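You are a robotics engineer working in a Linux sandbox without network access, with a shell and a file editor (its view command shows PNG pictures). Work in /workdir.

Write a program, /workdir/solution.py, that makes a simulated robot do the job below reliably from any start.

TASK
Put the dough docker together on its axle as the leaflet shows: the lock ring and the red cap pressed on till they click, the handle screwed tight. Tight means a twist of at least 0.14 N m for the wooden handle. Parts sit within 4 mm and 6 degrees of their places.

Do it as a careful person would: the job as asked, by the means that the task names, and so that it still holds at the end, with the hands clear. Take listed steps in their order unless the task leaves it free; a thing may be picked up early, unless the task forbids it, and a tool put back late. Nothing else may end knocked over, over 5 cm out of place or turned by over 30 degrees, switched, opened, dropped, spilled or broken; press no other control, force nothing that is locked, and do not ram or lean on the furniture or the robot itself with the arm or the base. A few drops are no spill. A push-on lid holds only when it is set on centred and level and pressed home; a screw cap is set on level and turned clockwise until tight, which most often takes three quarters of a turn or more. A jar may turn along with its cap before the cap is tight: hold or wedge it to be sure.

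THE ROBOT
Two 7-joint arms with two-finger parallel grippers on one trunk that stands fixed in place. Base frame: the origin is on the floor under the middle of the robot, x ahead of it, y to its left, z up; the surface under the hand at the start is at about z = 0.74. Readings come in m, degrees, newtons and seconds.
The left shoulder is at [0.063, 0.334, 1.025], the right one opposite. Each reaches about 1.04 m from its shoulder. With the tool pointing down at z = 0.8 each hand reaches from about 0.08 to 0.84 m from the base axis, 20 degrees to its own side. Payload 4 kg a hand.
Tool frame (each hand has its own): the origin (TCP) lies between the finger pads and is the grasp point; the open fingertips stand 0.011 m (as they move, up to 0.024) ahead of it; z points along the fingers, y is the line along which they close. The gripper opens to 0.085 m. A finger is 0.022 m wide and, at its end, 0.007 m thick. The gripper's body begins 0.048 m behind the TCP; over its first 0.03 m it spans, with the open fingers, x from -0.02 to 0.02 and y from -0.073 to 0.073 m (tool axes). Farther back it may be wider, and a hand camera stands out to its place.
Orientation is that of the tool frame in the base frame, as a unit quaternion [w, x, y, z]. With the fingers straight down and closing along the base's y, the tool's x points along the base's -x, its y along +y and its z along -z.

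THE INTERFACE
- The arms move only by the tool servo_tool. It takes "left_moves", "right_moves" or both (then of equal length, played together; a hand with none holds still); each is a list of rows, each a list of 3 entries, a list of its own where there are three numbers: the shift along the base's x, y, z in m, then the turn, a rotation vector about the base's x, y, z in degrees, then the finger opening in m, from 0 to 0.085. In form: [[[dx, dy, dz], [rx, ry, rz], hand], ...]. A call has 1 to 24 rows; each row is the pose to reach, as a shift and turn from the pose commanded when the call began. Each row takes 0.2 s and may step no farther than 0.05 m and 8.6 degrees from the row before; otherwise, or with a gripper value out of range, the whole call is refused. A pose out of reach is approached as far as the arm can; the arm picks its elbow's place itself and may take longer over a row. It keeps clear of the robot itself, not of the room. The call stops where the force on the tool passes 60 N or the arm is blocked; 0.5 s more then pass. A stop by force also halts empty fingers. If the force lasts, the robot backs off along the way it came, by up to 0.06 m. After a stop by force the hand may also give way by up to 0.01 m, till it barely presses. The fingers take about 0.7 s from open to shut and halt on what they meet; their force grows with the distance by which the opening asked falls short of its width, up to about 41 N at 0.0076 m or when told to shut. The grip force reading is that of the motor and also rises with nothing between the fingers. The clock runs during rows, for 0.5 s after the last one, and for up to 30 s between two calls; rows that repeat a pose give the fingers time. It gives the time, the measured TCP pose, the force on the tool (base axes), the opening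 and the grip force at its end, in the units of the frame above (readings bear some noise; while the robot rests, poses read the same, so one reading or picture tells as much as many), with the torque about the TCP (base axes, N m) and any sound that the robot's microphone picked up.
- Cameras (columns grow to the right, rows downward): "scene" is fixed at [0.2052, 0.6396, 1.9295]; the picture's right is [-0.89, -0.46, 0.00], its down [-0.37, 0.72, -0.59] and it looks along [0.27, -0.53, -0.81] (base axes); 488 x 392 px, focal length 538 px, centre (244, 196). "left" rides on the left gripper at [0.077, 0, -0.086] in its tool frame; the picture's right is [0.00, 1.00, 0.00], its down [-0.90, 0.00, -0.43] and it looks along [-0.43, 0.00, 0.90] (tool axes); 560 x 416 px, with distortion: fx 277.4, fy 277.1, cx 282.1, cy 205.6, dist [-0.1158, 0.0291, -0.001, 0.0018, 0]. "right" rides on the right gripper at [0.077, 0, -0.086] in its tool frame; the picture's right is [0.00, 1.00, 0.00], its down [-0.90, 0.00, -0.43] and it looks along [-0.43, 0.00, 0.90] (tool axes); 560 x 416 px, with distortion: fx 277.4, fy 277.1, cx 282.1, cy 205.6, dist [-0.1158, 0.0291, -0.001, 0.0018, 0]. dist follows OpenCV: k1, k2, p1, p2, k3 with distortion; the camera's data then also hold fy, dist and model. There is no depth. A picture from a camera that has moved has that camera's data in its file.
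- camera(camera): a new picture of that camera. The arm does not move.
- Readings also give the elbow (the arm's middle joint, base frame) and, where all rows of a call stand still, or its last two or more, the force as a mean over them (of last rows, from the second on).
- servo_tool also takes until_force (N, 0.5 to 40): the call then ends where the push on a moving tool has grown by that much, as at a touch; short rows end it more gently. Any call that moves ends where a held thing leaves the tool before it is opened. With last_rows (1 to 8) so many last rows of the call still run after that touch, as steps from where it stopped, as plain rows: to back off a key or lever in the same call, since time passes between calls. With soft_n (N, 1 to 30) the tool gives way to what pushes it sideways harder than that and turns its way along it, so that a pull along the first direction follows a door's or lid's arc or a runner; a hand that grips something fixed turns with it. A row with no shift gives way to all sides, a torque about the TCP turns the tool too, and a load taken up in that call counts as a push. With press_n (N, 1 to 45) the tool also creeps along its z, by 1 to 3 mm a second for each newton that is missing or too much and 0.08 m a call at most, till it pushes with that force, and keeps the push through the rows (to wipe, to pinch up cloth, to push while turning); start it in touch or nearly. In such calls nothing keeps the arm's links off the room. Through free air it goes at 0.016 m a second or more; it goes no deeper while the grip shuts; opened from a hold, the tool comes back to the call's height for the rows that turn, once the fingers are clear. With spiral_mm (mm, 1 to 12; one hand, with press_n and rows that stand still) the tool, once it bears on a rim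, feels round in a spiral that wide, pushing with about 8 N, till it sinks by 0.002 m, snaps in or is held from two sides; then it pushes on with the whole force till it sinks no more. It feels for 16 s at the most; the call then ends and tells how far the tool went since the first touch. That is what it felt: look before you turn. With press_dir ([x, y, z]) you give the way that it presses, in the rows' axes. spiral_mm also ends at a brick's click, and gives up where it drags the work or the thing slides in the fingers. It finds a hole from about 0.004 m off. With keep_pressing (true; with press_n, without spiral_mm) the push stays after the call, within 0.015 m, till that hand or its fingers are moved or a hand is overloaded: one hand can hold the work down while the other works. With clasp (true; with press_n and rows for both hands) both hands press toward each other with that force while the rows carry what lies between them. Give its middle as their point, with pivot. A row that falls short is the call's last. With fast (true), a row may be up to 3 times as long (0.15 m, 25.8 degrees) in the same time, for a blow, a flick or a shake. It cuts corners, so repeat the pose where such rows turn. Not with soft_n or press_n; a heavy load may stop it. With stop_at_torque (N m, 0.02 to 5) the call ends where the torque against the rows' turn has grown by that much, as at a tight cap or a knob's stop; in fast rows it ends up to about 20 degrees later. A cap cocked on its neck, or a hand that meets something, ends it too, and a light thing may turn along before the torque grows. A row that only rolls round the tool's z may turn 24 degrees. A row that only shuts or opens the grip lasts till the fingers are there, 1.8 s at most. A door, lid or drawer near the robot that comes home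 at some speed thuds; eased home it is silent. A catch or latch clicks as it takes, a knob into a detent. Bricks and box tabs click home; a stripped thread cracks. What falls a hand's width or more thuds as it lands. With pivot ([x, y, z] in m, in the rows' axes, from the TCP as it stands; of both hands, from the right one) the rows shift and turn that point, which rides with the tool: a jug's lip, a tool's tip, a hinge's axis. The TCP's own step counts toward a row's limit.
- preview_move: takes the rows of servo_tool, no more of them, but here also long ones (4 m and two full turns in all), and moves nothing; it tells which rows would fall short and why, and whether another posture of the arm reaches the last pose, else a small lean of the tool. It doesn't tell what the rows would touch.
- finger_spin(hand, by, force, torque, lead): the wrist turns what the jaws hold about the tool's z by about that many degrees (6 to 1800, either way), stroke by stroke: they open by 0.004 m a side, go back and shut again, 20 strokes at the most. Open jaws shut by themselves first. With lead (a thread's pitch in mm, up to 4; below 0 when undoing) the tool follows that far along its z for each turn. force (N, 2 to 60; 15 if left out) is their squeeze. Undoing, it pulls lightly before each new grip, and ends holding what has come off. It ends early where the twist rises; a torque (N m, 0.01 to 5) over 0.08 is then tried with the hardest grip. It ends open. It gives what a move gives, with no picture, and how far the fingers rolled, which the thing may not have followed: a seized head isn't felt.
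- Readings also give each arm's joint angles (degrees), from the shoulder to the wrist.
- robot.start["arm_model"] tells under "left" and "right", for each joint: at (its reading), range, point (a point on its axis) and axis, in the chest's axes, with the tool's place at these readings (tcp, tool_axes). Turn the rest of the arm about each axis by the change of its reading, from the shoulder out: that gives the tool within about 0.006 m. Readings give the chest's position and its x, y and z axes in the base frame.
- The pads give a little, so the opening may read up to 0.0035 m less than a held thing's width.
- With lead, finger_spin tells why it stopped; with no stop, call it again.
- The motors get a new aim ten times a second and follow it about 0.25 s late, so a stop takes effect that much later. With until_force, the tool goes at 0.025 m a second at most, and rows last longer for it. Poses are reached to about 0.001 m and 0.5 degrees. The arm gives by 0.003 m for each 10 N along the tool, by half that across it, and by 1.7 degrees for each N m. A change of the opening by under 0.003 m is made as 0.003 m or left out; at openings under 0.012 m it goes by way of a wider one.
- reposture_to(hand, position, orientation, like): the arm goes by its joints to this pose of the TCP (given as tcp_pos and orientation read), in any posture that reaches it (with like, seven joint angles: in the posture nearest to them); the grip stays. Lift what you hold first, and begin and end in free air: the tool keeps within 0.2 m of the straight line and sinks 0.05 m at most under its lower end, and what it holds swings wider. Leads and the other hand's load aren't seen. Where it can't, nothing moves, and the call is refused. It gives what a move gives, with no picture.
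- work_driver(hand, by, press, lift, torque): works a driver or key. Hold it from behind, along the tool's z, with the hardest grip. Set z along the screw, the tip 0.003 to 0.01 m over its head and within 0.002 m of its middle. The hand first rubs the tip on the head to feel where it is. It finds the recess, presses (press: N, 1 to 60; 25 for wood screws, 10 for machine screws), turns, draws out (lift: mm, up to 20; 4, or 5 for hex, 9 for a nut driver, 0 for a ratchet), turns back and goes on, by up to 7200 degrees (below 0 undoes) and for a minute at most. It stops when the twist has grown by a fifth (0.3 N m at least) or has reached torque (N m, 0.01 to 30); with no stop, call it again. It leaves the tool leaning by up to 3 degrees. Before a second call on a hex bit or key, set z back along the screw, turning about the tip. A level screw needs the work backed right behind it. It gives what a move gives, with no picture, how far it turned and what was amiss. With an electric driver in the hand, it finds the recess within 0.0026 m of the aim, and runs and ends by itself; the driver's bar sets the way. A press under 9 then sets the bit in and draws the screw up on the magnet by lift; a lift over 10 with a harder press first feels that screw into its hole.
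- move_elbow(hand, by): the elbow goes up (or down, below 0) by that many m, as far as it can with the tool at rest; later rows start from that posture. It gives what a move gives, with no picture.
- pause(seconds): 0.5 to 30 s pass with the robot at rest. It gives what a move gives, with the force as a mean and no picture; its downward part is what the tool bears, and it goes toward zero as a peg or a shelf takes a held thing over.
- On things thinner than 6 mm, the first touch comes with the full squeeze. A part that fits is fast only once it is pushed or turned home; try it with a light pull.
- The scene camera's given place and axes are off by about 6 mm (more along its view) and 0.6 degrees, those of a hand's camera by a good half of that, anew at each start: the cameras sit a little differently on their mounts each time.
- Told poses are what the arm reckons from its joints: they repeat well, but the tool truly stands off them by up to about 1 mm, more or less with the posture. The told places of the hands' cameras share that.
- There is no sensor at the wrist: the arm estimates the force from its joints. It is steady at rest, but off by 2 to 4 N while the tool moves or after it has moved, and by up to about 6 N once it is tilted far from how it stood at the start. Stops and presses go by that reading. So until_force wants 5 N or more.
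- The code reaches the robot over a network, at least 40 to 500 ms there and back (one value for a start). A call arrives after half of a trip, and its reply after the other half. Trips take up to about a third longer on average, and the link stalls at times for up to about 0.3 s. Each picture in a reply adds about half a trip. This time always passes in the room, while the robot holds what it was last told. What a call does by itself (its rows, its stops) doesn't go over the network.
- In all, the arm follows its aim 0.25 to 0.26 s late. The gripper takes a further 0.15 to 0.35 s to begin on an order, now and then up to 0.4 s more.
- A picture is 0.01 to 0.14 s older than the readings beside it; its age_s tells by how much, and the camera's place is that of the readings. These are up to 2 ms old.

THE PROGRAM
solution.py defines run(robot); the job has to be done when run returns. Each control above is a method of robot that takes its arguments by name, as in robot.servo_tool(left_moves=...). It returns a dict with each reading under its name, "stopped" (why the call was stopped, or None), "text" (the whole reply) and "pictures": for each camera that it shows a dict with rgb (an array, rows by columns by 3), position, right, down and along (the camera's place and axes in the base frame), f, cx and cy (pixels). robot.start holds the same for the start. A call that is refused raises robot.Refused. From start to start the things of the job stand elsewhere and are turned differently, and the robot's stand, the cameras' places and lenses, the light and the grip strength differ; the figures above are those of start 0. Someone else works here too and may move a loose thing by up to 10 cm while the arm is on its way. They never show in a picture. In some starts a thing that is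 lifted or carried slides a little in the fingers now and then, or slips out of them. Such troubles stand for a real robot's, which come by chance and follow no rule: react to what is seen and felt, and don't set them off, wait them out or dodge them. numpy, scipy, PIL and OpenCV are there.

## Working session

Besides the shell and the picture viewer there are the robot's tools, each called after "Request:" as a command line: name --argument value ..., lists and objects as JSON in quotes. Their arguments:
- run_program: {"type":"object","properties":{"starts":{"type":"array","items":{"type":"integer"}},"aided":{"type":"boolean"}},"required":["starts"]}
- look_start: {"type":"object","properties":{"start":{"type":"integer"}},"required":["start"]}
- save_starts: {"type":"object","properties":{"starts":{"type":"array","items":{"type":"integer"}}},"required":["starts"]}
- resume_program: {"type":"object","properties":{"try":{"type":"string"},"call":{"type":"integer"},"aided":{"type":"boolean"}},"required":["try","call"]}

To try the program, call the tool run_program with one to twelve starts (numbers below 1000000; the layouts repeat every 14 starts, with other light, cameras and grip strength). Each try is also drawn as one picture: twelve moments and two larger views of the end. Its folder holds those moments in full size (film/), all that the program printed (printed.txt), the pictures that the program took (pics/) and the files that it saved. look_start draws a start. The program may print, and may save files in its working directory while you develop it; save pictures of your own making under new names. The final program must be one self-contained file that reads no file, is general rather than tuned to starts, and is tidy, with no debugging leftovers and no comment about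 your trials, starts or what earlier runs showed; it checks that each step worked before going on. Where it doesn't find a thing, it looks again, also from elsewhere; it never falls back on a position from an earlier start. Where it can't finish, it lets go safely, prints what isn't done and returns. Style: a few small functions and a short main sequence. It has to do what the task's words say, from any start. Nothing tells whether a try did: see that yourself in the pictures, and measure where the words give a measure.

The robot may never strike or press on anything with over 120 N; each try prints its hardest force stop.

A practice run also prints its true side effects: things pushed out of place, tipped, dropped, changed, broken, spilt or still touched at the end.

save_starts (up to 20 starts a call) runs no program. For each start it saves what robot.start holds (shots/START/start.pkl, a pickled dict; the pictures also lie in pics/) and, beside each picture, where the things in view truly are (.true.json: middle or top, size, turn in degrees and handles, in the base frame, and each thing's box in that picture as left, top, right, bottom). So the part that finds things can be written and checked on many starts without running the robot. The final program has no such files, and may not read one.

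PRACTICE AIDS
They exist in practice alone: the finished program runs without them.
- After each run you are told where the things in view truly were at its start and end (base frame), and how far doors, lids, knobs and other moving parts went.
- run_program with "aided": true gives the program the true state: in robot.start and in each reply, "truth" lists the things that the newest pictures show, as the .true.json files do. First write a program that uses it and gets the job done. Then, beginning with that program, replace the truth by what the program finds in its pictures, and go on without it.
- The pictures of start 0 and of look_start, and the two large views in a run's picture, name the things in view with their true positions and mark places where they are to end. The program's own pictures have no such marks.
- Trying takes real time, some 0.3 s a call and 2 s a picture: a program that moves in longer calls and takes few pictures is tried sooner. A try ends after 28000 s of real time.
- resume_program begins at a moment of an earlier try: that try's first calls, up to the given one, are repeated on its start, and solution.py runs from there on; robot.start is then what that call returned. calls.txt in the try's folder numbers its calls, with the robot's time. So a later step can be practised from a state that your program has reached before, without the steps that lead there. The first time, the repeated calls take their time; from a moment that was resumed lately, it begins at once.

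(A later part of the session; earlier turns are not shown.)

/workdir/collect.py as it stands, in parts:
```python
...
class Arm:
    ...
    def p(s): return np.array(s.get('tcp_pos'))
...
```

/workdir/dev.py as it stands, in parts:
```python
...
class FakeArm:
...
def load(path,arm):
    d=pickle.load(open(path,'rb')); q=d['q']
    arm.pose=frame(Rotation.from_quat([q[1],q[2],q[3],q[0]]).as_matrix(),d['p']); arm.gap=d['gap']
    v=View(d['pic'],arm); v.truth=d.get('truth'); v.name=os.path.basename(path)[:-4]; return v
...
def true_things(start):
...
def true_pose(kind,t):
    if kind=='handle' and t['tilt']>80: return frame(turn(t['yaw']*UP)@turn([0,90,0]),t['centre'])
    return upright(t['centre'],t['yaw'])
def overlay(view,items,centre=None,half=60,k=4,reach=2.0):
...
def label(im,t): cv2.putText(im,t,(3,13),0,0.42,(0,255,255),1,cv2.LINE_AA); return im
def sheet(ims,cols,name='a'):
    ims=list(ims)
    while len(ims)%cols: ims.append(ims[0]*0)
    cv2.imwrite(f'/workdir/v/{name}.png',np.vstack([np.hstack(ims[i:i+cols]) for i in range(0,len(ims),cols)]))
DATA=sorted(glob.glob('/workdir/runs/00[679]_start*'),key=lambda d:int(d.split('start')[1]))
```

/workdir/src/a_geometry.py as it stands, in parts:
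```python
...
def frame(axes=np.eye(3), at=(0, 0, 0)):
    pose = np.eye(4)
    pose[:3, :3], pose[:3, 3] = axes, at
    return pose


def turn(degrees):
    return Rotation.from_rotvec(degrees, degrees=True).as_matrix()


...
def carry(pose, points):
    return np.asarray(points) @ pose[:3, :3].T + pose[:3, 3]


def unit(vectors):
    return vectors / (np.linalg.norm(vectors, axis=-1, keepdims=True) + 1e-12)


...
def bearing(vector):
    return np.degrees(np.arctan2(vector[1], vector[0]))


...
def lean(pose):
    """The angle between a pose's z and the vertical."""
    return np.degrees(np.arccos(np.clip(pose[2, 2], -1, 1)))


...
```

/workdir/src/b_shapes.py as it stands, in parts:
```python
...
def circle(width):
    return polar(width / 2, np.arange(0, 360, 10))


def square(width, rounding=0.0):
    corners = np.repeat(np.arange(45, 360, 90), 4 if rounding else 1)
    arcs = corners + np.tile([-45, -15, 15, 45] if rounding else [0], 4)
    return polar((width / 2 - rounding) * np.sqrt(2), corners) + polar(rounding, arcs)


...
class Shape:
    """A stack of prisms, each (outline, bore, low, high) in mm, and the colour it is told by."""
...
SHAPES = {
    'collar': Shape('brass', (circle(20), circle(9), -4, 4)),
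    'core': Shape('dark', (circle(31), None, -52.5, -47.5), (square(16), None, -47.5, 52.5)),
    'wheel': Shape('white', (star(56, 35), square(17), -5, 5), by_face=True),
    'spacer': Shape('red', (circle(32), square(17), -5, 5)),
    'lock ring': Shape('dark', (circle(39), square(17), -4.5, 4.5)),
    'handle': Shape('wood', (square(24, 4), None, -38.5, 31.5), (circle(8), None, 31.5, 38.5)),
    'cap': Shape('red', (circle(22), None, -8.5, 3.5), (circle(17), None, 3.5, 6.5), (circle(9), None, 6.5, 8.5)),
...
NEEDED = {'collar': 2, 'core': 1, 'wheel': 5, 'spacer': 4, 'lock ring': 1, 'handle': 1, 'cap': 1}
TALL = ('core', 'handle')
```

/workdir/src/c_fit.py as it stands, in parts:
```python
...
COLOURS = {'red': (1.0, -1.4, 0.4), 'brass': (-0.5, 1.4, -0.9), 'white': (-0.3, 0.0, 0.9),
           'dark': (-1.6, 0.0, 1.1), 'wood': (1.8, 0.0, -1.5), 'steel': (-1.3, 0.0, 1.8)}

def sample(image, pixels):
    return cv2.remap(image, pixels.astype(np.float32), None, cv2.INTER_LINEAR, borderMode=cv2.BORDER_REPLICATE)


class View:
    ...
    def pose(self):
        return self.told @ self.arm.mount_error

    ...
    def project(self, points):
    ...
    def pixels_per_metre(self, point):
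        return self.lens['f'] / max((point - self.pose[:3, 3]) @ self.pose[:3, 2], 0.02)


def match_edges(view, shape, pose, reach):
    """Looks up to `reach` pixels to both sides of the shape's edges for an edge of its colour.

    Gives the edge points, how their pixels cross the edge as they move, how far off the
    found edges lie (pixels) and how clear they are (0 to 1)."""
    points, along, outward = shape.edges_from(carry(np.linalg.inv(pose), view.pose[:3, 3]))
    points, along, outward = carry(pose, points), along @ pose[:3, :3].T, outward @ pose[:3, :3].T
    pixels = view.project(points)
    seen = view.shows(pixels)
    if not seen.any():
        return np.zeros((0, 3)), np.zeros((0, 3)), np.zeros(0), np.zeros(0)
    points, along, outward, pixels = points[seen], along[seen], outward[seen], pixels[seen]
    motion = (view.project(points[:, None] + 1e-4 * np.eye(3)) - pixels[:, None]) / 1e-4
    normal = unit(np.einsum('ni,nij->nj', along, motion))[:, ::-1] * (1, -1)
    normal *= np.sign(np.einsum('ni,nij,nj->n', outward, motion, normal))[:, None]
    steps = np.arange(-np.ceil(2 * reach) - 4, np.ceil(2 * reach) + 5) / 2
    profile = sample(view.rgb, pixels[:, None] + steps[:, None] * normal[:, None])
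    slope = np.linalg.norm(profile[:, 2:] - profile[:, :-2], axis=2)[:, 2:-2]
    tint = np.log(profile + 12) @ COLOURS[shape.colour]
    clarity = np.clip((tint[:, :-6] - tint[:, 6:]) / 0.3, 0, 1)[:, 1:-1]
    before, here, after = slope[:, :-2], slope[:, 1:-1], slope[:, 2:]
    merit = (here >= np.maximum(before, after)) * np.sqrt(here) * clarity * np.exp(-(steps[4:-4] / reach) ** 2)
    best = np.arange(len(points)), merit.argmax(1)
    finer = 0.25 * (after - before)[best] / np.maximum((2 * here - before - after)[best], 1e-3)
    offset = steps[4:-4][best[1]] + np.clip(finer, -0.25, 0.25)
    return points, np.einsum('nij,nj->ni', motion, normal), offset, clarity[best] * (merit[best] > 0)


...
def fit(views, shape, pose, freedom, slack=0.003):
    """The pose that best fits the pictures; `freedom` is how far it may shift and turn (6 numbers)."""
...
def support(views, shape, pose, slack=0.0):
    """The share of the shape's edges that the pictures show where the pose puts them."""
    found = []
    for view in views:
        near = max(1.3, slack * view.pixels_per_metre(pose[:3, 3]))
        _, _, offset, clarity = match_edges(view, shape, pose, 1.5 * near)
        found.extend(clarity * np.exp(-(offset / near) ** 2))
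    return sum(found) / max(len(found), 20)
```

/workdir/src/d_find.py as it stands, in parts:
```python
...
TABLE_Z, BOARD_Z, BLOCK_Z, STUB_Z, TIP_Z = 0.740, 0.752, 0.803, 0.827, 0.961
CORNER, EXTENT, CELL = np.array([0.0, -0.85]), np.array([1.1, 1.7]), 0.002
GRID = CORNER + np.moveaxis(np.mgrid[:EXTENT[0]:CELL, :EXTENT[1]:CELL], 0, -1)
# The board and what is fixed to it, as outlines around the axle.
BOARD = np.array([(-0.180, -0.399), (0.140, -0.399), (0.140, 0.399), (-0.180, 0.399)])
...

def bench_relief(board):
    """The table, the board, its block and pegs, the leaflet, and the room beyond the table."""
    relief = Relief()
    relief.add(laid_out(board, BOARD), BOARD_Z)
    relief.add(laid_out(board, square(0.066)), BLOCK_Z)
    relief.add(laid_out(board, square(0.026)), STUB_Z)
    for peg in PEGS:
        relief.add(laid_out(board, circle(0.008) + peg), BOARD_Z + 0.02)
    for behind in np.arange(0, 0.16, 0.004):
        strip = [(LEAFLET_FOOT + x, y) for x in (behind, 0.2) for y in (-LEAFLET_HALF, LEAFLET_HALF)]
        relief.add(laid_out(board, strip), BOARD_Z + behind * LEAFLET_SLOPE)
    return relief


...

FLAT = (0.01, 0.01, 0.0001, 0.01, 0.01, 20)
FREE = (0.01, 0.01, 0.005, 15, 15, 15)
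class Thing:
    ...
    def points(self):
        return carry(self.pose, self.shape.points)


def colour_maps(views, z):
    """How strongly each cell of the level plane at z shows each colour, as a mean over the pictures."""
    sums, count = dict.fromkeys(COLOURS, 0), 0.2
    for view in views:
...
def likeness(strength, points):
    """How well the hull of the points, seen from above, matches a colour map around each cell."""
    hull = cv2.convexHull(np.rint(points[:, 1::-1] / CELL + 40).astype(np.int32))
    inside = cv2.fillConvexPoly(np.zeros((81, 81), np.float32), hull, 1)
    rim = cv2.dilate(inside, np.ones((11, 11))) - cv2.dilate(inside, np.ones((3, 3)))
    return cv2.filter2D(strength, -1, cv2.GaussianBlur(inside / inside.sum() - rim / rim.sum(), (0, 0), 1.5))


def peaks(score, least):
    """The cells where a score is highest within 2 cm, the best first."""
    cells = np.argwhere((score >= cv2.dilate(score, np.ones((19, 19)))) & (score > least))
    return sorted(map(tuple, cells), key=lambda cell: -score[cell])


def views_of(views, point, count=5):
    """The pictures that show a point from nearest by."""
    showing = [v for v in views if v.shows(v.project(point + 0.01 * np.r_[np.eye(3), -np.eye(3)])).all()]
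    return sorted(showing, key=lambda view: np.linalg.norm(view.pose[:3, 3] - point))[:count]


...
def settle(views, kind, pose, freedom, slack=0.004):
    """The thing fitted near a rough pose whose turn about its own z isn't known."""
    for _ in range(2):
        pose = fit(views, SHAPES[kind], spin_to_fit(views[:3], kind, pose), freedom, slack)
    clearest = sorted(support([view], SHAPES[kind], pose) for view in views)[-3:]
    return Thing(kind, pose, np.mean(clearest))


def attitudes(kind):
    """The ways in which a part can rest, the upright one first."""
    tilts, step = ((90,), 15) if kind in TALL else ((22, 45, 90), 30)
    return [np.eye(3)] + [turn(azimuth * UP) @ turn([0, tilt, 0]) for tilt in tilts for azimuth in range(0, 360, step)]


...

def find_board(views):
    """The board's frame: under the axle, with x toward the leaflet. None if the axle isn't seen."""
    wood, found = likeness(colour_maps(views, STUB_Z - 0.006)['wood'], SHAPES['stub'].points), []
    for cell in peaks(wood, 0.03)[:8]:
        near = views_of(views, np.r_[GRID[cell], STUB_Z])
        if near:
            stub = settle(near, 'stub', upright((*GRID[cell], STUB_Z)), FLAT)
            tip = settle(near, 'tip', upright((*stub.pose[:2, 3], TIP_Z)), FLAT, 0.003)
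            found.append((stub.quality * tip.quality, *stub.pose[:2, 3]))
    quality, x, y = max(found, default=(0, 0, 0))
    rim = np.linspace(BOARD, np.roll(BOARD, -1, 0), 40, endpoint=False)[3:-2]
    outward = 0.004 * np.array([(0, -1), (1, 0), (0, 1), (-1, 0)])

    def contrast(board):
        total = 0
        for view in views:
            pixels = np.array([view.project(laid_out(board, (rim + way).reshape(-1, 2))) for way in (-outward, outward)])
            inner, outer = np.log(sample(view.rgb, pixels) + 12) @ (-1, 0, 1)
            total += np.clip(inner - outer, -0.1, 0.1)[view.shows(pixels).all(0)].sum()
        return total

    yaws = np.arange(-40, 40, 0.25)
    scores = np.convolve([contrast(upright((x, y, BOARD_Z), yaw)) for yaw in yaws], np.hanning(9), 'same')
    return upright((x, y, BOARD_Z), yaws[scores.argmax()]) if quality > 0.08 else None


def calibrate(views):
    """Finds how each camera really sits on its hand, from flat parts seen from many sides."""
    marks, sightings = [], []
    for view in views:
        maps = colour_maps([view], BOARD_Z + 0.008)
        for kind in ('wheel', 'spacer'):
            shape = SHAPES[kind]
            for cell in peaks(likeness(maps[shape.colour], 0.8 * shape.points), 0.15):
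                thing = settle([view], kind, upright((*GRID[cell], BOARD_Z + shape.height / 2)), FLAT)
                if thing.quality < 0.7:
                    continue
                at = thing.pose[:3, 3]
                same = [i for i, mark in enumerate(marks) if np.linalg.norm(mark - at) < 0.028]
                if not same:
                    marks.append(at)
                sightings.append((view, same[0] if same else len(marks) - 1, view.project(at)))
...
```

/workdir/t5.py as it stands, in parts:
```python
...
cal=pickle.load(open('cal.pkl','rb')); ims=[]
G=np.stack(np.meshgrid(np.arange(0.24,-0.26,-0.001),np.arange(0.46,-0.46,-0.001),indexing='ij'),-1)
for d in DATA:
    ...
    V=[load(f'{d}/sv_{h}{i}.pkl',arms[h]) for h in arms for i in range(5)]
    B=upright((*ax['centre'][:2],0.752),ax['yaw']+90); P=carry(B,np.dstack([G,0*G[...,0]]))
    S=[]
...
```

View /workdir/v/a.png

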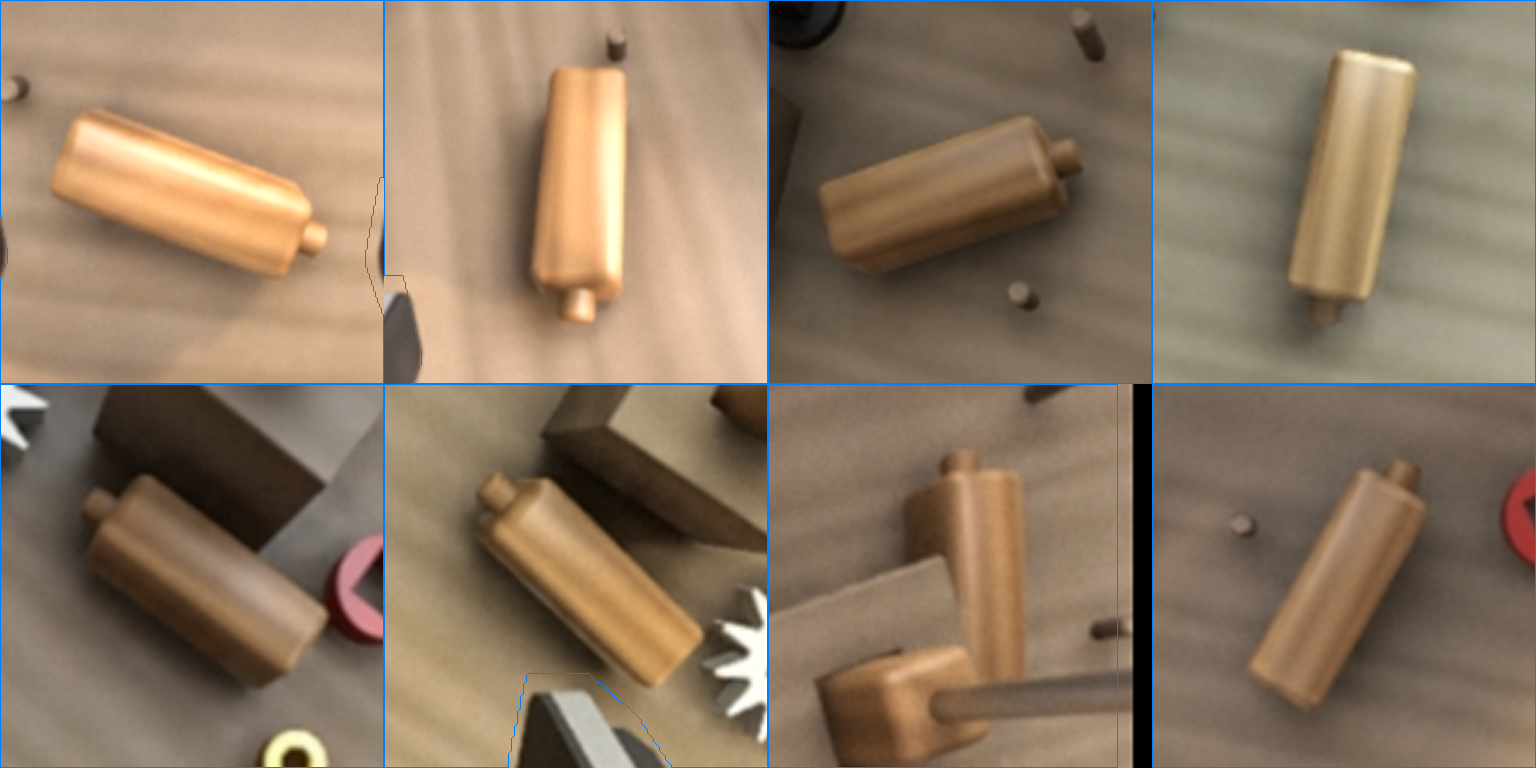

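```bash
cd /workdir && cat > t8.py <<'E'
from dev import *
cal=pickle.load(open('cal.pkl','rb')); ims=[]; sets=[]
for d in DATA:
    st=int(d.split('start')[1]); t=[t for k,t in true_things(st) if k=='handle'][0]; p=true_pose('handle',t)
    arms={h:FakeArm(h) for h in('left','right')}
    for h in arms: arms[h].mount_error=cal[d][h]
    V=[load(f,arms['left' if 'left' in f else 'right']) for f in glob.glob(d+'/hv*.pkl')+glob.glob(d+'/sv*.pkl')]
    vs=views_of(V,p[:3,3],12); vs=[v for v in vs if unit(v.pose[:3,3]-p[:3,3])[2]>0.93][:2]
    pp=fit(vs,Shape('wood',(square(23,6),None,-38,30.5),(circle(8),None,30.5,38.5)),p,(0.01,0.01,0.0003,0.5,0.5,10))
    for v in vs[:1]:
        G=np.stack(np.meshgrid([0],np.arange(-20,20,0.25),np.arange(-48,48,0.25),indexing='ij'),-1)[0]*MM
        s=sample(v.rgb,v.project(carry(pp,G))); ims.append(s)
T=np.array([np.log(s+12)@(1,0,-1) for s in ims]); T-=np.median(T[:,:12],(1,2))[:,None,None]
M=np.median(T,0); I=np.median([s/s[:12].mean((0,1))*120 for s in ims],0)
k=4; a=cv2.cvtColor(cv2.resize(np.clip(M*500+60,0,255).astype(np.uint8),None,fx=k,fy=k),8); b=cv2.resize(np.clip(I,0,255).astype(np.uint8)[...,::-1],None,fx=k,fy=k)
for im in(a,b):
    for z in(-38.5,-30,-20,-10,0,10,20,31.5,38.5): cv2.line(im,(int((z+48)*16),0),(int((z+48)*16),640),(0,255,0),1)
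    for y in(-12,-10,-4,4,10,12): cv2.line(im,(0,int((y+20)*16)),(1536,int((y+20)*16)),(0,255,0),1)
cv2.imwrite('v/a.png',cv2.resize(np.vstack([a,b]),None,fx=0.7,fy=0.7,interpolation=cv2.INTER_AREA))
E
python3 t8.py
```

```text
(no output)
```

View /workdir/v/a.png

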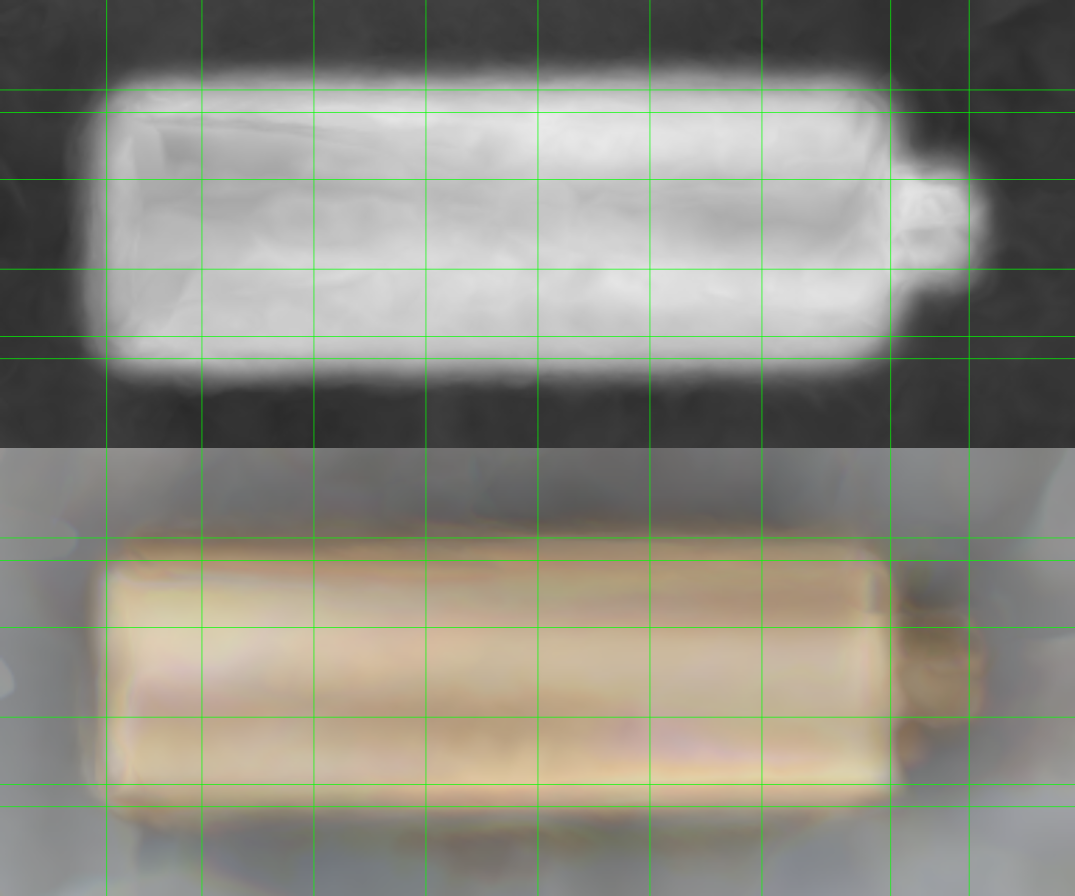

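```bash
cd /workdir && python3 - <<'E'
s=open('src/c_fit.py').read()
s=s.replace("""    slope = np.linalg.norm(profile[:, 2:] - profile[:, :-2], axis=2)[:, 2:-2]
    tint = np.log(profile + 12) @ COLOURS[shape.colour]
    clarity = np.clip((tint[:, :-6] - tint[:, 6:]) / 0.3, 0, 1)[:, 1:-1]
""","""    tint = np.log(profile + 12) @ COLOURS[shape.colour]
    contrast = np.maximum(tint[:, :-6] - tint[:, 6:], 0)
    clarity = np.minimum(contrast / 0.3, 1)[:, 1:-1]
    slope = np.linalg.norm(profile[:, 2:] - profile[:, :-2], axis=2)[:, 2:-2]
    if shape.colour in BY_HUE:
        slope = contrast
""")
s=s.replace("'wood': (1.8, 0.0, -1.5), 'steel': (-1.3, 0.0, 1.8)}","'wood': (1.8, 0.0, -1.8), 'steel': (-1.3, 0.0, 1.8)}\nBY_HUE = ['wood']  # too glossy for their edges to show in brightness")
open('src/c_fit.py','w').write(s)
E
cat > t8.py <<'E'
from dev import *
cal=pickle.load(open('cal.pkl','rb')); ims=[]; sets=[]; col=[]; stub=[]
for d in DATA:
    st=int(d.split('start')[1]); t=[t for k,t in true_things(st) if k=='handle'][0]; p=true_pose('handle',t)
    arms={h:FakeArm(h) for h in('left','right')}
    for h in arms: arms[h].mount_error=cal[d][h]
    V=[load(f,arms['left' if 'left' in f else 'right']) for f in glob.glob(d+'/hv*.pkl')+glob.glob(d+'/sv*.pkl')]
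    sets.append((views_of(V,p[:3,3],4),p))
    for k,t in true_things(st):
        if k=='collar' and t['tilt']%180==0: col.append((views_of(V,np.array(t['centre']),4),true_pose(k,t)))
for w,r,lo,hi,sd in [(24,4,-38.5,31.5,10),(24,6,-38.5,31.5,10),(23,5,-38.5,31,10),(23,5,-38,30.5,9.5),(24,6,-38,30.5,9.5),(24,4,-38,30.5,9.5)]:
    sh=Shape('wood',(square(w,r),None,lo,hi),(circle(sd),None,hi,38.5)); q=[]
    for vs,p in sets:
        pp=fit(vs,sh,p,(0.01,0.01,0.0003,0.5,0.5,10)); q.append(support(vs,sh,pp))
    print(w,r,lo,hi,np.round(q,2),np.mean(q).round(3))
for hue in (0,1):
  if hue: BY_HUE.append('brass')
  for cw in [(-0.5,1.4,-0.9),(0,1,-1),(0.3,0.7,-1)]:
   COLOURS['brass']=cw
   for face in (False,True):
    sh=Shape('brass',(circle(20),circle(9),-4,4),by_face=face); q=[];e=[]
    for vs,p in col:
        for v in vs:
            pp=fit([v],sh,p,FLAT); q.append(support([v],sh,pp)); e.append(pp[:2,3])
    e=np.array(e).reshape(-1,4,2); print(hue,cw,face,np.percentile(q,[0,10,50]).round(2),(e.std(1).mean()*1000).round(2))
E
python3 t8.py
```

```text
24 4 -38.5 31.5 [0.52 0.61 0.64 0.43 0.57 0.66 0.55 0.58 0.64 0.57 0.66 0.46 0.47] 0.567
24 6 -38.5 31.5 [0.5  0.6  0.62 0.38 0.55 0.63 0.56 0.55 0.63 0.5  0.64 0.44 0.45] 0.542
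23 5 -38.5 31 [0.48 0.59 0.55 0.36 0.54 0.57 0.55 0.48 0.61 0.47 0.58 0.45 0.48] 0.515
23 5 -38 30.5 [0.49 0.63 0.59 0.38 0.55 0.6  0.61 0.49 0.62 0.46 0.58 0.49 0.48] 0.536
24 6 -38 30.5 [0.53 0.64 0.68 0.41 0.59 0.67 0.63 0.57 0.65 0.5  0.65 0.5  0.47] 0.577
24 4 -38 30.5 [0.56 0.66 0.7  0.45 0.6  0.7  0.62 0.59 0.65 0.58 0.67 0.52 0.49] 0.601
0 (-0.5, 1.4, -0.9) False [0.2  0.5  0.69] 0.31
0 (-0.5, 1.4, -0.9) True [0.23 0.38 0.59] 0.51
0 (0, 1, -1) False [0.21 0.5  0.69] 0.32
0 (0, 1, -1) True [0.13 0.37 0.59] 0.49
0 (0.3, 0.7, -1) False [0.22 0.5  0.69] 0.32
0 (0.3, 0.7, -1) True [0.11 0.37 0.57] 0.53
1 (-0.5, 1.4, -0.9) False [0.24 0.46 0.62] 0.48
1 (-0.5, 1.4, -0.9) True [0.1  0.36 0.53] 0.67
1 (0, 1, -1) False [0.26 0.46 0.63] 0.44
1 (0, 1, -1) True [0.08 0.35 0.52] 0.66
1 (0.3, 0.7, -1) False [0.26 0.47 0.63] 0.43
1 (0.3, 0.7, -1) True [0.07 0.35 0.51] 0.63
```

```bash
cd /workdir && cat > t8.py <<'E'
from dev import *
cal=pickle.load(open('cal.pkl','rb')); ims=[]; O=[]
sh=Shape('wood',(square(24,4),None,-38,30.5),(circle(9.5),None,30.5,38.5))
for d in DATA:
    st=int(d.split('start')[1]); t=[t for k,t in true_things(st) if k=='handle'][0]; p=true_pose('handle',t)
    if st not in (0,4,13,24,26,8): continue
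    arms={h:FakeArm(h) for h in('left','right')}
    for h in arms: arms[h].mount_error=cal[d][h]
    V=[load(f,arms['left' if 'left' in f else 'right']) for f in glob.glob(d+'/hv*.pkl')+glob.glob(d+'/sv*.pkl')]
    vs=views_of(V,p[:3,3],8); pp=fit(vs,sh,p,(0.01,0.01,0.0003,0.5,0.5,10))
    for v in (vs[0],vs[1],vs[-1]):
        _,_,off,cl=match_edges(v,sh,pp,3)
        ims.append(label(overlay(v,[(sh,pp)],half=64,k=2),f'{st} off {np.median(off):.1f} cl {np.mean(cl):.2f} ppm {v.pixels_per_metre(pp[:3,3])/1000:.1f}'))
sheet(ims,6)
E
python3 t8.py
```

```text
(no output)
```

View /workdir/v/a.png

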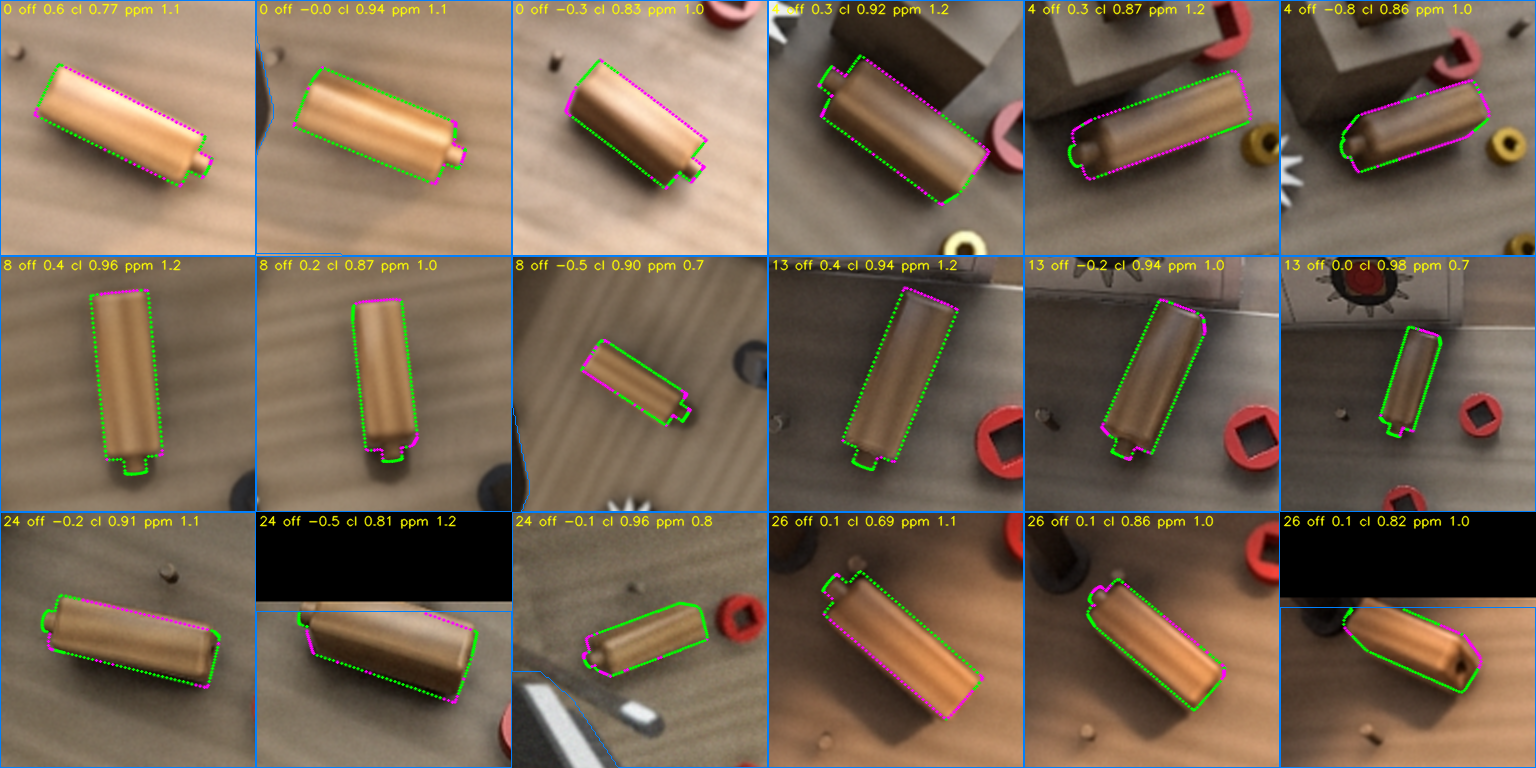

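```bash
cd /workdir && python3 - <<'E'
s=open('src/b_shapes.py').read()
s=s.replace("""Shape('wood', (square(24, 4), None, -38.5, 31.5), (circle(8), None, 31.5, 38.5)),""","""Shape('wood', (square(20, 4), None, -38.5, -37), (square(24, 4), None, -37, 29),
                    (square(20, 4), None, 29, 31.5), (circle(9.5), None, 31.5, 38.5)),""")
open('src/b_shapes.py','w').write(s)
s=open('src/c_fit.py').read()
s=s.replace("near = max(1.3, slack","near = max(2.0 if shape.colour in BY_HUE else 1.3, slack")
open('src/c_fit.py','w').write(s)
s=open('src/d_find.py').read()
a=s.index('def attitudes'); b=s.index('def find_board')
s=s[:a]+'''def tipped(tilt, azimuth):
    return turn(azimuth * UP) @ turn([0, tilt, 0])


def resting(kind, axes, at, floor):
    return frame(axes, (*at, floor - (SHAPES[kind].points @ axes[2]).min()))


def likely_poses(kind, axes, at, board):
    """How a part may rest at a place: on the board or the table, or leaning on the board's edge."""
    local = carry(np.linalg.inv(board), np.r_[at, 0])[:2]
    beyond, radius = np.r_[local - BOARD[2], BOARD[0] - local], SHAPES[kind].radius
    poses = [resting(kind, axes, at, BOARD_Z if beyond.max() < 0.004 else TABLE_Z)]
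    if lean(axes) > 45:
        return [poses[0] @ frame(turn([flip, 0, 0]), shift * UP) for flip in (0, 180) for shift in np.arange(-2, 3) * 0.008]
    if kind not in TALL and -0.004 < beyond.max() < radius:
        tilt = np.degrees(np.arctan2(BOARD_Z - TABLE_Z, radius))
        poses.append(resting(kind, tipped(tilt, bearing(board[:, 0]) + 90 * beyond.argmax()), at, TABLE_Z))
    return poses


def best_fit(views, kind, poses):
    """The best fit from the most promising of some rough poses."""
    poses = sorted(poses, key=lambda pose: -support(views[:3], SHAPES[kind], pose, 0.004))
    return max((settle(views, kind, pose, LEVEL if lean(pose) % 90 < 1e-3 else FREE) for pose in poses[:4]),
               key=lambda thing: thing.quality)


def identify(views, kind, axes, at, board):
    """The part of a kind that fits best at a place; a ring that fits poorly may be tipped up."""
    poses = likely_poses(kind, axes, at, board)
    thing = best_fit(views, kind, poses)
    if kind in TALL or thing.quality > 0.62:
        return thing
    floor = carry(poses[0], SHAPES[kind].points)[:, 2].min()
    other = best_fit(views, kind, [resting(kind, tipped(tilt, azimuth), at, floor)
                                   for tilt in (30, 60, 89, 120) for azimuth in range(0, 360, 30)])
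    other.quality -= 0.15
    return other if other.quality > thing.quality else thing


def search(views, board, kinds):
    """The loose parts of these kinds that the pictures show, the clearest first."""
    maps, found = colour_maps(views, BOARD_Z + 0.008), []
    on_table = (np.abs(GRID - TABLE_MIDDLE) < TABLE_HALF).all(-1)
    on_table &= bench_relief(board).heights[::round(CELL / MM), ::round(CELL / MM)] < BOARD_Z + 0.03
    for kind in kinds:
        lying = [tipped(90, azimuth) for azimuth in range(0, 180, 15)]
        for ways in ([np.eye(3)], lying) if kind in TALL else ([np.eye(3)],):
            scores = np.array([likeness(maps[SHAPES[kind].colour], SHAPES[kind].points @ axes.T) for axes in ways])
            for cell in peaks(scores.max(0) * on_table, 0.08)[:NEEDED[kind] + 6]:
                near = views_of(views, np.r_[GRID[cell], BOARD_Z])
                if near:
                    found.append(identify(near, kind, ways[scores[:, cell[0], cell[1]].argmax()], GRID[cell], board))
    things = []
    for thing in sorted(found, key=lambda thing: -thing.quality):
        if thing.quality > 0.45 and not any(thing.overlaps(other) for other in things):
            things.append(thing)
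    return things


'''+s[b:]
s=s.replace("""FLAT = (0.01, 0.01, 0.0001, 0.01, 0.01, 20)""","""LEVEL = (0.01, 0.01, 0.0001, 0.01, 0.01, 20)""").replace('FLAT','LEVEL')
s=s.replace("""        return carry(self.pose, self.shape.points)
""","""        return carry(self.pose, self.shape.points)

    def overlaps(self, other):
        hulls = [cv2.convexHull(thing.points[:, :2].astype(np.float32) / MM) for thing in (self, other)]
        return cv2.intersectConvexConvex(*hulls)[0] > 0.4 * min(map(cv2.contourArea, hulls))
""")
s=s.replace("# The board and what","TABLE_MIDDLE, TABLE_HALF = (0.64, 0.0), (0.34, 0.62)\n# The board and what")
open('src/d_find.py','w').write(s)
E
time OMP_NUM_THREADS=1 OPENBLAS_NUM_THREADS=1 python3 t6.py
```

```text
0: board err [-0.098 -0.321] yaw -0.2 2.2s 18.0s minq 0.59
   MISS collar [0.439, -0.289, 0.744] 180
   collar err [-0.669  0.566 -0.004] lean 0/0 yaw 0 q 0.68
   MISS wheel [0.723, -0.143, 0.757] 0
   MISS wheel [0.816, 0.231, 0.756] 25
   MISS wheel [0.729, 0.253, 0.757] 0
   lock ring err [-0.787  0.636  0.485] lean 0/0 yaw 1 q 0.69
   handle err [ 0.248  0.893 -0.015] lean 90/91 yaw 2 q 0.59
   EXTRA handle [0.422 0.608 0.754] 89 q 0.53
   EXTRA core [0.502 0.511 0.751] 94 q 0.53
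2: board err [-0.383  0.122] yaw -0.5 1.9s 18.2s minq 0.64
   collar err [-0.379  0.246 -0.856] lean 52/0 yaw 0 q 0.74
   collar err [-0.514  0.067 -0.025] lean 0/0 yaw 0 q 0.64
   EXTRA handle [ 0.298 -0.507  0.752] 106 q 0.46
3: board err [0.611 0.099] yaw 0.0 2.0s 16.8s minq 0.61
   collar err [ 0.297 -0.007 -0.068] lean 126/0 yaw 0 q 0.61
   collar err [-0.525  0.545  0.615] lean 134/0 yaw 0 q 0.61
   MISS wheel [0.726, 0.223, 0.757] 0
   EXTRA core [ 0.316 -0.494  0.755] 92 q 0.55
   EXTRA handle [0.955 0.388 0.753] 91 q 0.47
4: board err [-0.215  1.245] yaw 0.2 1.9s 13.7s minq 0.57
   collar err [-0.18   0.419 -0.019] lean 0/0 yaw 0 q 0.64
   MISS wheel [0.703, 0.077, 0.757] 0
   wheel err [-0.326 -0.144  0.807] lean 25/26 yaw 0 q 0.57
   lock ring err [-0.747  0.604  0.472] lean 0/0 yaw -5 q 0.79
   EXTRA core [0.472 0.606 0.756] 95 q 0.66
   EXTRA core [ 0.419 -0.6    0.756] 90 q 0.51
   EXTRA core [0.548 0.608 0.755] 92 q 0.47
   EXTRA core [0.632 0.611 0.754] 87 q 0.46
5: board err [0.277 0.995] yaw -0.5 2.2s 17.0s minq 0.71
   MISS wheel [0.615, -0.18, 0.757] 0
   MISS wheel [0.724, 0.121, 0.757] 0
   MISS wheel [0.695, 0.007, 0.757] 0
   handle err [1.108 0.127 5.648] lean 98/91 yaw -0 q 0.88
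   EXTRA core [0.459 0.498 0.75 ] 91 q 0.54
6: board err [-1.223  0.677] yaw 0.0 1.9s 15.5s minq 0.74
   collar err [-0.41   0.77  -1.753] lean 41/49 yaw 0 q 0.74
   MISS wheel [0.711, 0.056, 0.757] 0
   MISS wheel [0.835, 0.249, 0.755] 22
   EXTRA handle [0.442 0.592 0.752] 90 q 0.53
   EXTRA core [0.67  0.528 0.749] 90 q 0.48
   EXTRA handle [ 0.949 -0.377  0.752] 84 q 0.48
   EXTRA core [0.584 0.532 0.749] 90 q 0.47
   EXTRA core [0.521 0.529 0.755] 90 q 0.45
7: board err [-1.057  0.159] yaw 0.0 2.1s 16.0s minq 0.75
   core err [-1.169  0.771 -0.519] lean 0/0 yaw -4 q 0.91
   MISS wheel [0.772, 0.263, 0.757] 0
   spacer err [-1.934  0.831 -1.302] lean 46/37 yaw 0 q 0.81
   EXTRA handle [0.407 0.634 0.752] 81 q 0.62
   EXTRA core [0.637 0.543 0.747] 89 q 0.54
   EXTRA core [0.461 0.53  0.756] 93 q 0.53
   EXTRA core [0.38  0.628 0.756] 83 q 0.49
   EXTRA lock ring [0.338 0.523 0.758] 47 q 0.46
8: board err [-1.147  0.034] yaw -0.5 1.9s 18.6s minq 0.50
   collar err [ 0.432  0.525 -3.168] lean 40/48 yaw 0 q 0.71
   wheel err [-0.208 -0.683  1.608] lean 17/18 yaw 0 q 0.68
   wheel err [ 1.83  -2.554 12.661] lean 85/20 yaw 0 q 0.50
   handle err [0.371 0.442 2.763] lean 94/91 yaw 0 q 0.86
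   EXTRA core [ 0.974 -0.252  0.755] 90 q 0.45
9: board err [-0.198 -0.002] yaw 0.2 2.1s 15.4s minq 0.65
   collar err [ 0.3   -1.337  2.226] lean 123/0 yaw 0 q 0.65
   collar err [-0.302  0.83  -0.015] lean 0/0 yaw 0 q 0.67
   handle err [-1.319  0.966  1.691] lean 91/91 yaw -1 q 0.83
   EXTRA lock ring [0.921 0.483 0.751] 47 q 0.58
   EXTRA handle [0.434 0.617 0.751] 81 q 0.56
   EXTRA core [0.499 0.515 0.749] 89 q 0.45
11: board err [-1.686 -0.804] yaw -0.2 2.0s 14.9s minq 0.49
   MISS wheel [0.75, 0.044, 0.757] 0
   wheel err [ 1.95   1.978 -0.304] lean 32/25 yaw 0 q 0.49
   EXTRA core [0.514 0.556 0.756] 92 q 0.72
   EXTRA core [0.453 0.543 0.755] 94 q 0.68
   EXTRA handle [0.35  0.573 0.779] 0 q 0.50
   EXTRA core [0.616 0.567 0.755] 87 q 0.47
   EXTRA lock ring [ 0.874 -0.615  0.758] 54 q 0.47
13: board err [ 0.767 -0.441] yaw 0.0 2.0s 17.5s minq 0.63
   collar err [ 0.051 -0.594  0.009] lean 0/0 yaw 0 q 0.69
   collar err [-0.006 -0.689  0.005] lean 0/0 yaw 0 q 0.63
   MISS wheel [0.738, 0.183, 0.757] 0
   EXTRA lock ring [0.893 0.488 0.757] 132 q 0.68
   EXTRA core [0.572 0.498 0.755] 90 q 0.52
   EXTRA core [0.978 0.146 0.759] 92 q 0.49
   EXTRA core [0.441 0.5   0.75 ] 89 q 0.47
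   EXTRA handle [0.628 0.526 0.761] 97 q 0.46
24: board err [ 0.408 -0.351] yaw 0.5 2.0s 14.4s minq 0.64
   collar err [-0.426 -0.729  3.13 ] lean 48/0 yaw 0 q 0.64
   collar err [ 0.52  -0.061  0.365] lean 51/0 yaw 0 q 0.66
   MISS wheel [0.754, 0.178, 0.757] 0
   MISS wheel [0.801, 0.357, 0.757] 0
   EXTRA handle [ 0.994 -0.113  0.752] 90 q 0.56
   EXTRA handle [0.961 0.392 0.752] 92 q 0.53
   EXTRA core [ 0.455 -0.529  0.753] 90 q 0.48
26: board err [-1.18   0.634] yaw 0.2 2.0s 16.3s minq 0.61
   collar err [-1.47   1.088  1.102] lean 52/0 yaw 0 q 0.61
   collar err [-1.476  0.559  0.83 ] lean 133/0 yaw 0 q 0.63
   core err [-0.621  0.114 -0.53 ] lean 0/0 yaw 1 q 0.67
   handle err [ 0.273 -0.448 -1.31 ] lean 90/91 yaw 2 q 0.68
   EXTRA core [0.5   0.598 0.754] 87 q 0.58
   EXTRA handle [0.517 0.546 0.757] 83 q 0.56
real	2m4.495s
user	3m55.843s
sys	0m2.035s
```

```bash
cd /workdir && sed -e 's/np.arange(0.24,-0.26,-0.001),np.arange(0.46,-0.46,-0.001)/np.arange(0.5,-0.5,-0.002),np.arange(0.9,-0.9,-0.002)/; s/0.752),ax/0.740),ax/' t5.py | head -13 > t5b.py && cat >> t5b.py <<'E'
M=np.median(ims,0); out=np.clip(M,0,255).astype(np.uint8)[...,::-1].copy()
for x in np.arange(-0.4,0.5,0.1): cv2.putText(out,f'_{x:.1f}',(0,int((0.5-x)*500)),0,0.4,(0,255,255),1)
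for y in np.arange(-0.8,0.9,0.1): cv2.putText(out,f'|{y:.1f}',(int((0.9-y)*500)-2,490),0,0.4,(0,255,255),1)
cv2.imwrite('v/a.png',out)
E
python3 t5b.py 2>/dev/null; cat > t8.py <<'E'
from dev import *
cal=pickle.load(open('cal.pkl','rb')); ims=[]; O=[]
sh=SHAPES['collar']
for d in DATA:
    st=int(d.split('start')[1]); t=[t for k,t in true_things(st) if k=='collar' and t['tilt']%180==0][0]; p=true_pose('collar',t)
    if st not in (0,3,13,24,26,9): continue
    arms={h:FakeArm(h) for h in('left','right')}
    for h in arms: arms[h].mount_error=cal[d][h]
    V=[load(f,arms['left' if 'left' in f else 'right']) for f in glob.glob(d+'/hv*.pkl')+glob.glob(d+'/sv*.pkl')]
    vs=views_of(V,p[:3,3],8); pp=fit(vs,sh,p,LEVEL)
    for v in (vs[0],vs[3],vs[-1]):
        ims.append(label(overlay(v,[(sh,pp)],half=20,k=6),f'{st} q {support([v],sh,pp):.2f}'))
sheet(ims,6,'b')
E
python3 t8.py
```

```text
(no output)
```

View /workdir/v/a.png

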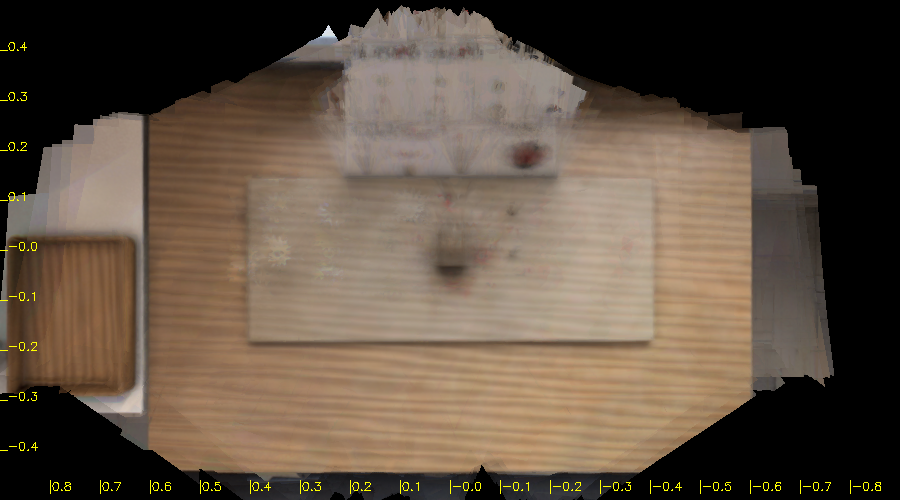

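View /workdir/v/b.png

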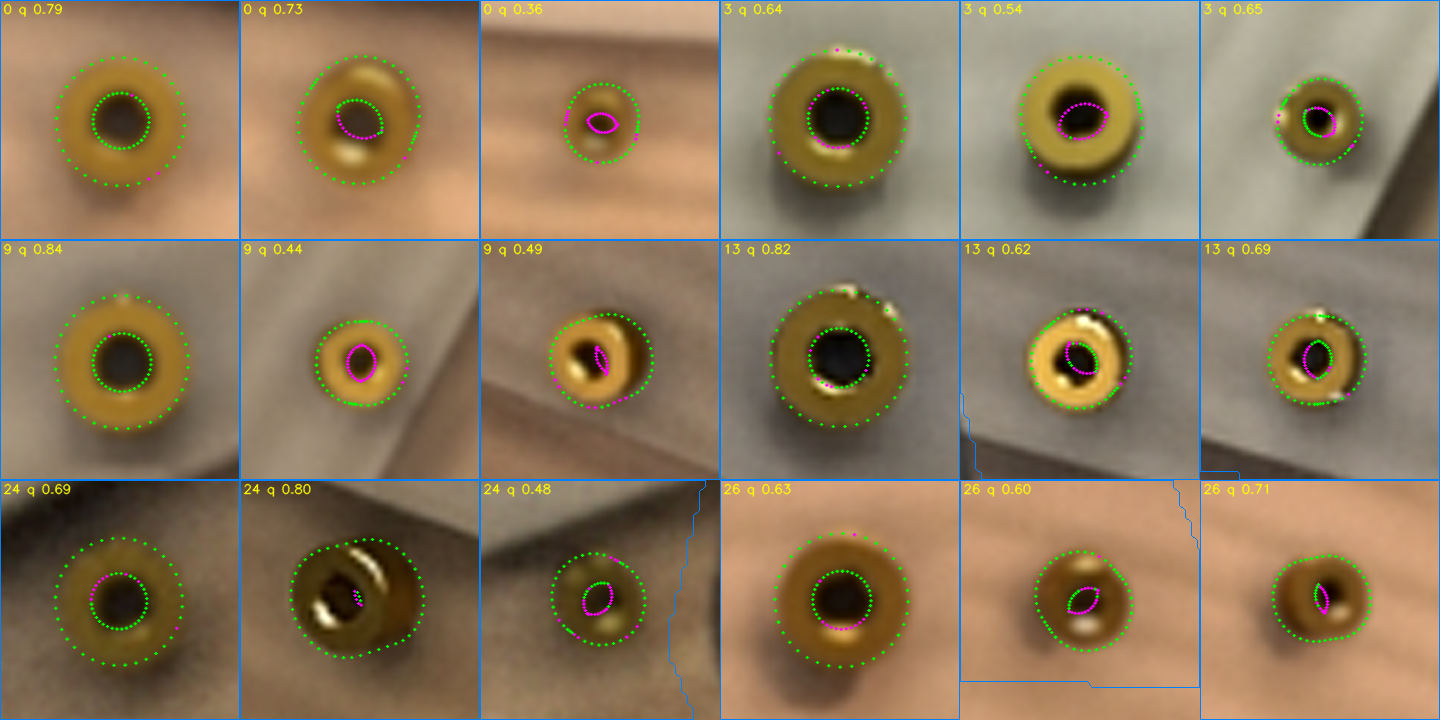

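```bash
cd /workdir && python3 - <<'E'
s=open('src/b_shapes.py').read()
s=s.replace("(circle(20), circle(9), -4, 4)","(circle(20), None, -4, 4)")
open('src/b_shapes.py','w').write(s)
s=open('src/d_find.py').read()
s=s.replace("TABLE_MIDDLE, TABLE_HALF = (0.64, 0.0), (0.34, 0.62)\n# The board and what is fixed to it, as outlines around the axle.\n","# The table, the board and what is fixed to it, around the axle.\nTABLE = np.array([(-0.42, -0.57), (0.30, -0.57), (0.30, 0.57), (-0.42, 0.57)])\n")
s=s.replace("""    on_table = (np.abs(GRID - TABLE_MIDDLE) < TABLE_HALF).all(-1)
""","""    on_table = beyond(board, TABLE, GRID).max(-1) < 0
""")
s=s.replace("""    local = carry(np.linalg.inv(board), np.r_[at, 0])[:2]
    beyond, radius = np.r_[local - BOARD[2], BOARD[0] - local], SHAPES[kind].radius
""","""    out, radius = beyond(board, BOARD, at), SHAPES[kind].radius
""").replace('beyond.max()','out.max()').replace('beyond.argmax()','out.argmax()')
s=s.replace('''def bench_relief''','''def beyond(board, rectangle, at):
    """How far a place lies outside the far, left, near and right side of a rectangle."""
    local = (at - board[:2, 3]) @ board[:2, :2]
    return np.concatenate([local - rectangle[2], rectangle[0] - local], -1)


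def bench_relief''')
s=s.replace("np.rint(points[:, 1::-1] / CELL + 40)","np.rint(0.8 * points[:, 1::-1] / CELL + 40)").replace("likeness(maps[shape.colour], 0.8 * shape.points)","likeness(maps[shape.colour], shape.points)")
s=s.replace("thing.quality > 0.62","thing.quality > 0.55")
open('src/d_find.py','w').write(s)
E
time OMP_NUM_THREADS=1 OPENBLAS_NUM_THREADS=1 python3 t6.py
```

```text
0: board err [-0.098 -0.321] yaw -0.2 2.3s 18.3s minq 0.51
   collar err [0.408 1.037 0.199] lean 51/0 yaw 0 q 0.56
   lock ring err [-0.787  0.636  0.485] lean 0/0 yaw 1 q 0.69
   handle err [-2.677  3.378 -2.185] lean 81/91 yaw -175 q 0.51
2: board err [-0.383  0.122] yaw -0.5 2.4s 19.9s minq 0.79
3: board err [0.611 0.099] yaw 0.0 2.2s 18.7s minq 0.73
   handle err [ 2.134 -0.736  0.024] lean 90/91 yaw -2 q 0.82
4: board err [-0.215  1.245] yaw 0.2 2.3s 17.4s minq 0.57
   wheel err [-0.328 -0.134  0.789] lean 25/26 yaw 0 q 0.57
   handle err [-1.432 -0.055 -1.15 ] lean 89/91 yaw -1 q 0.67
5: board err [0.277 0.995] yaw -0.5 2.3s 18.1s minq 0.77
6: board err [-1.223  0.677] yaw 0.0 2.2s 18.7s minq 0.76
   collar err [-0.413  0.782 -1.747] lean 41/49 yaw 0 q 0.78
   EXTRA handle [ 0.949 -0.377  0.752] 84 q 0.48
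7: board err [-1.036  0.157] yaw 0.0 2.3s 19.8s minq 0.80
   core err [-1.163  0.762 -0.544] lean 0/0 yaw -4 q 0.90
   spacer err [-1.934  0.831 -1.302] lean 46/37 yaw 0 q 0.81
8: board err [-1.147  0.034] yaw -0.5 2.3s 19.4s minq 0.68
   collar err [ 0.468  0.545 -3.105] lean 39/48 yaw 0 q 0.74
   wheel err [-0.207 -0.689  1.614] lean 17/18 yaw 0 q 0.68
   handle err [0.359 0.432 2.836] lean 94/91 yaw 0 q 0.87
9: board err [-0.198 -0.002] yaw 0.2 2.3s 19.1s minq 0.79
   handle err [-1.32   0.967  1.669] lean 91/91 yaw -1 q 0.83
11: board err [-1.693 -0.807] yaw -0.2 2.0s 17.0s minq 0.62
   lock ring err [ 0.407 -0.011 -3.328] lean 33/38 yaw 0 q 0.62
   handle err [-0.953 -0.394  3.991] lean 91/91 yaw -0 q 0.87
   EXTRA handle [ 1.002 -0.273  0.752] 87 q 0.45
13: board err [ 0.767 -0.441] yaw 0.0 2.1s 18.0s minq 0.77
24: board err [ 0.408 -0.346] yaw 0.5 1.9s 18.1s minq 0.76
   EXTRA handle [0.961 0.394 0.752] 89 q 0.52
26: board err [-1.18   0.634] yaw 0.2 2.2s 17.1s minq 0.67
   core err [-0.761  0.033 -0.509] lean 0/0 yaw -1 q 0.67
   handle err [ 0.116 -0.472 -1.081] lean 88/91 yaw 3 q 0.68
real	2m22.418s
user	4m25.263s
sys	0m2.413s
```

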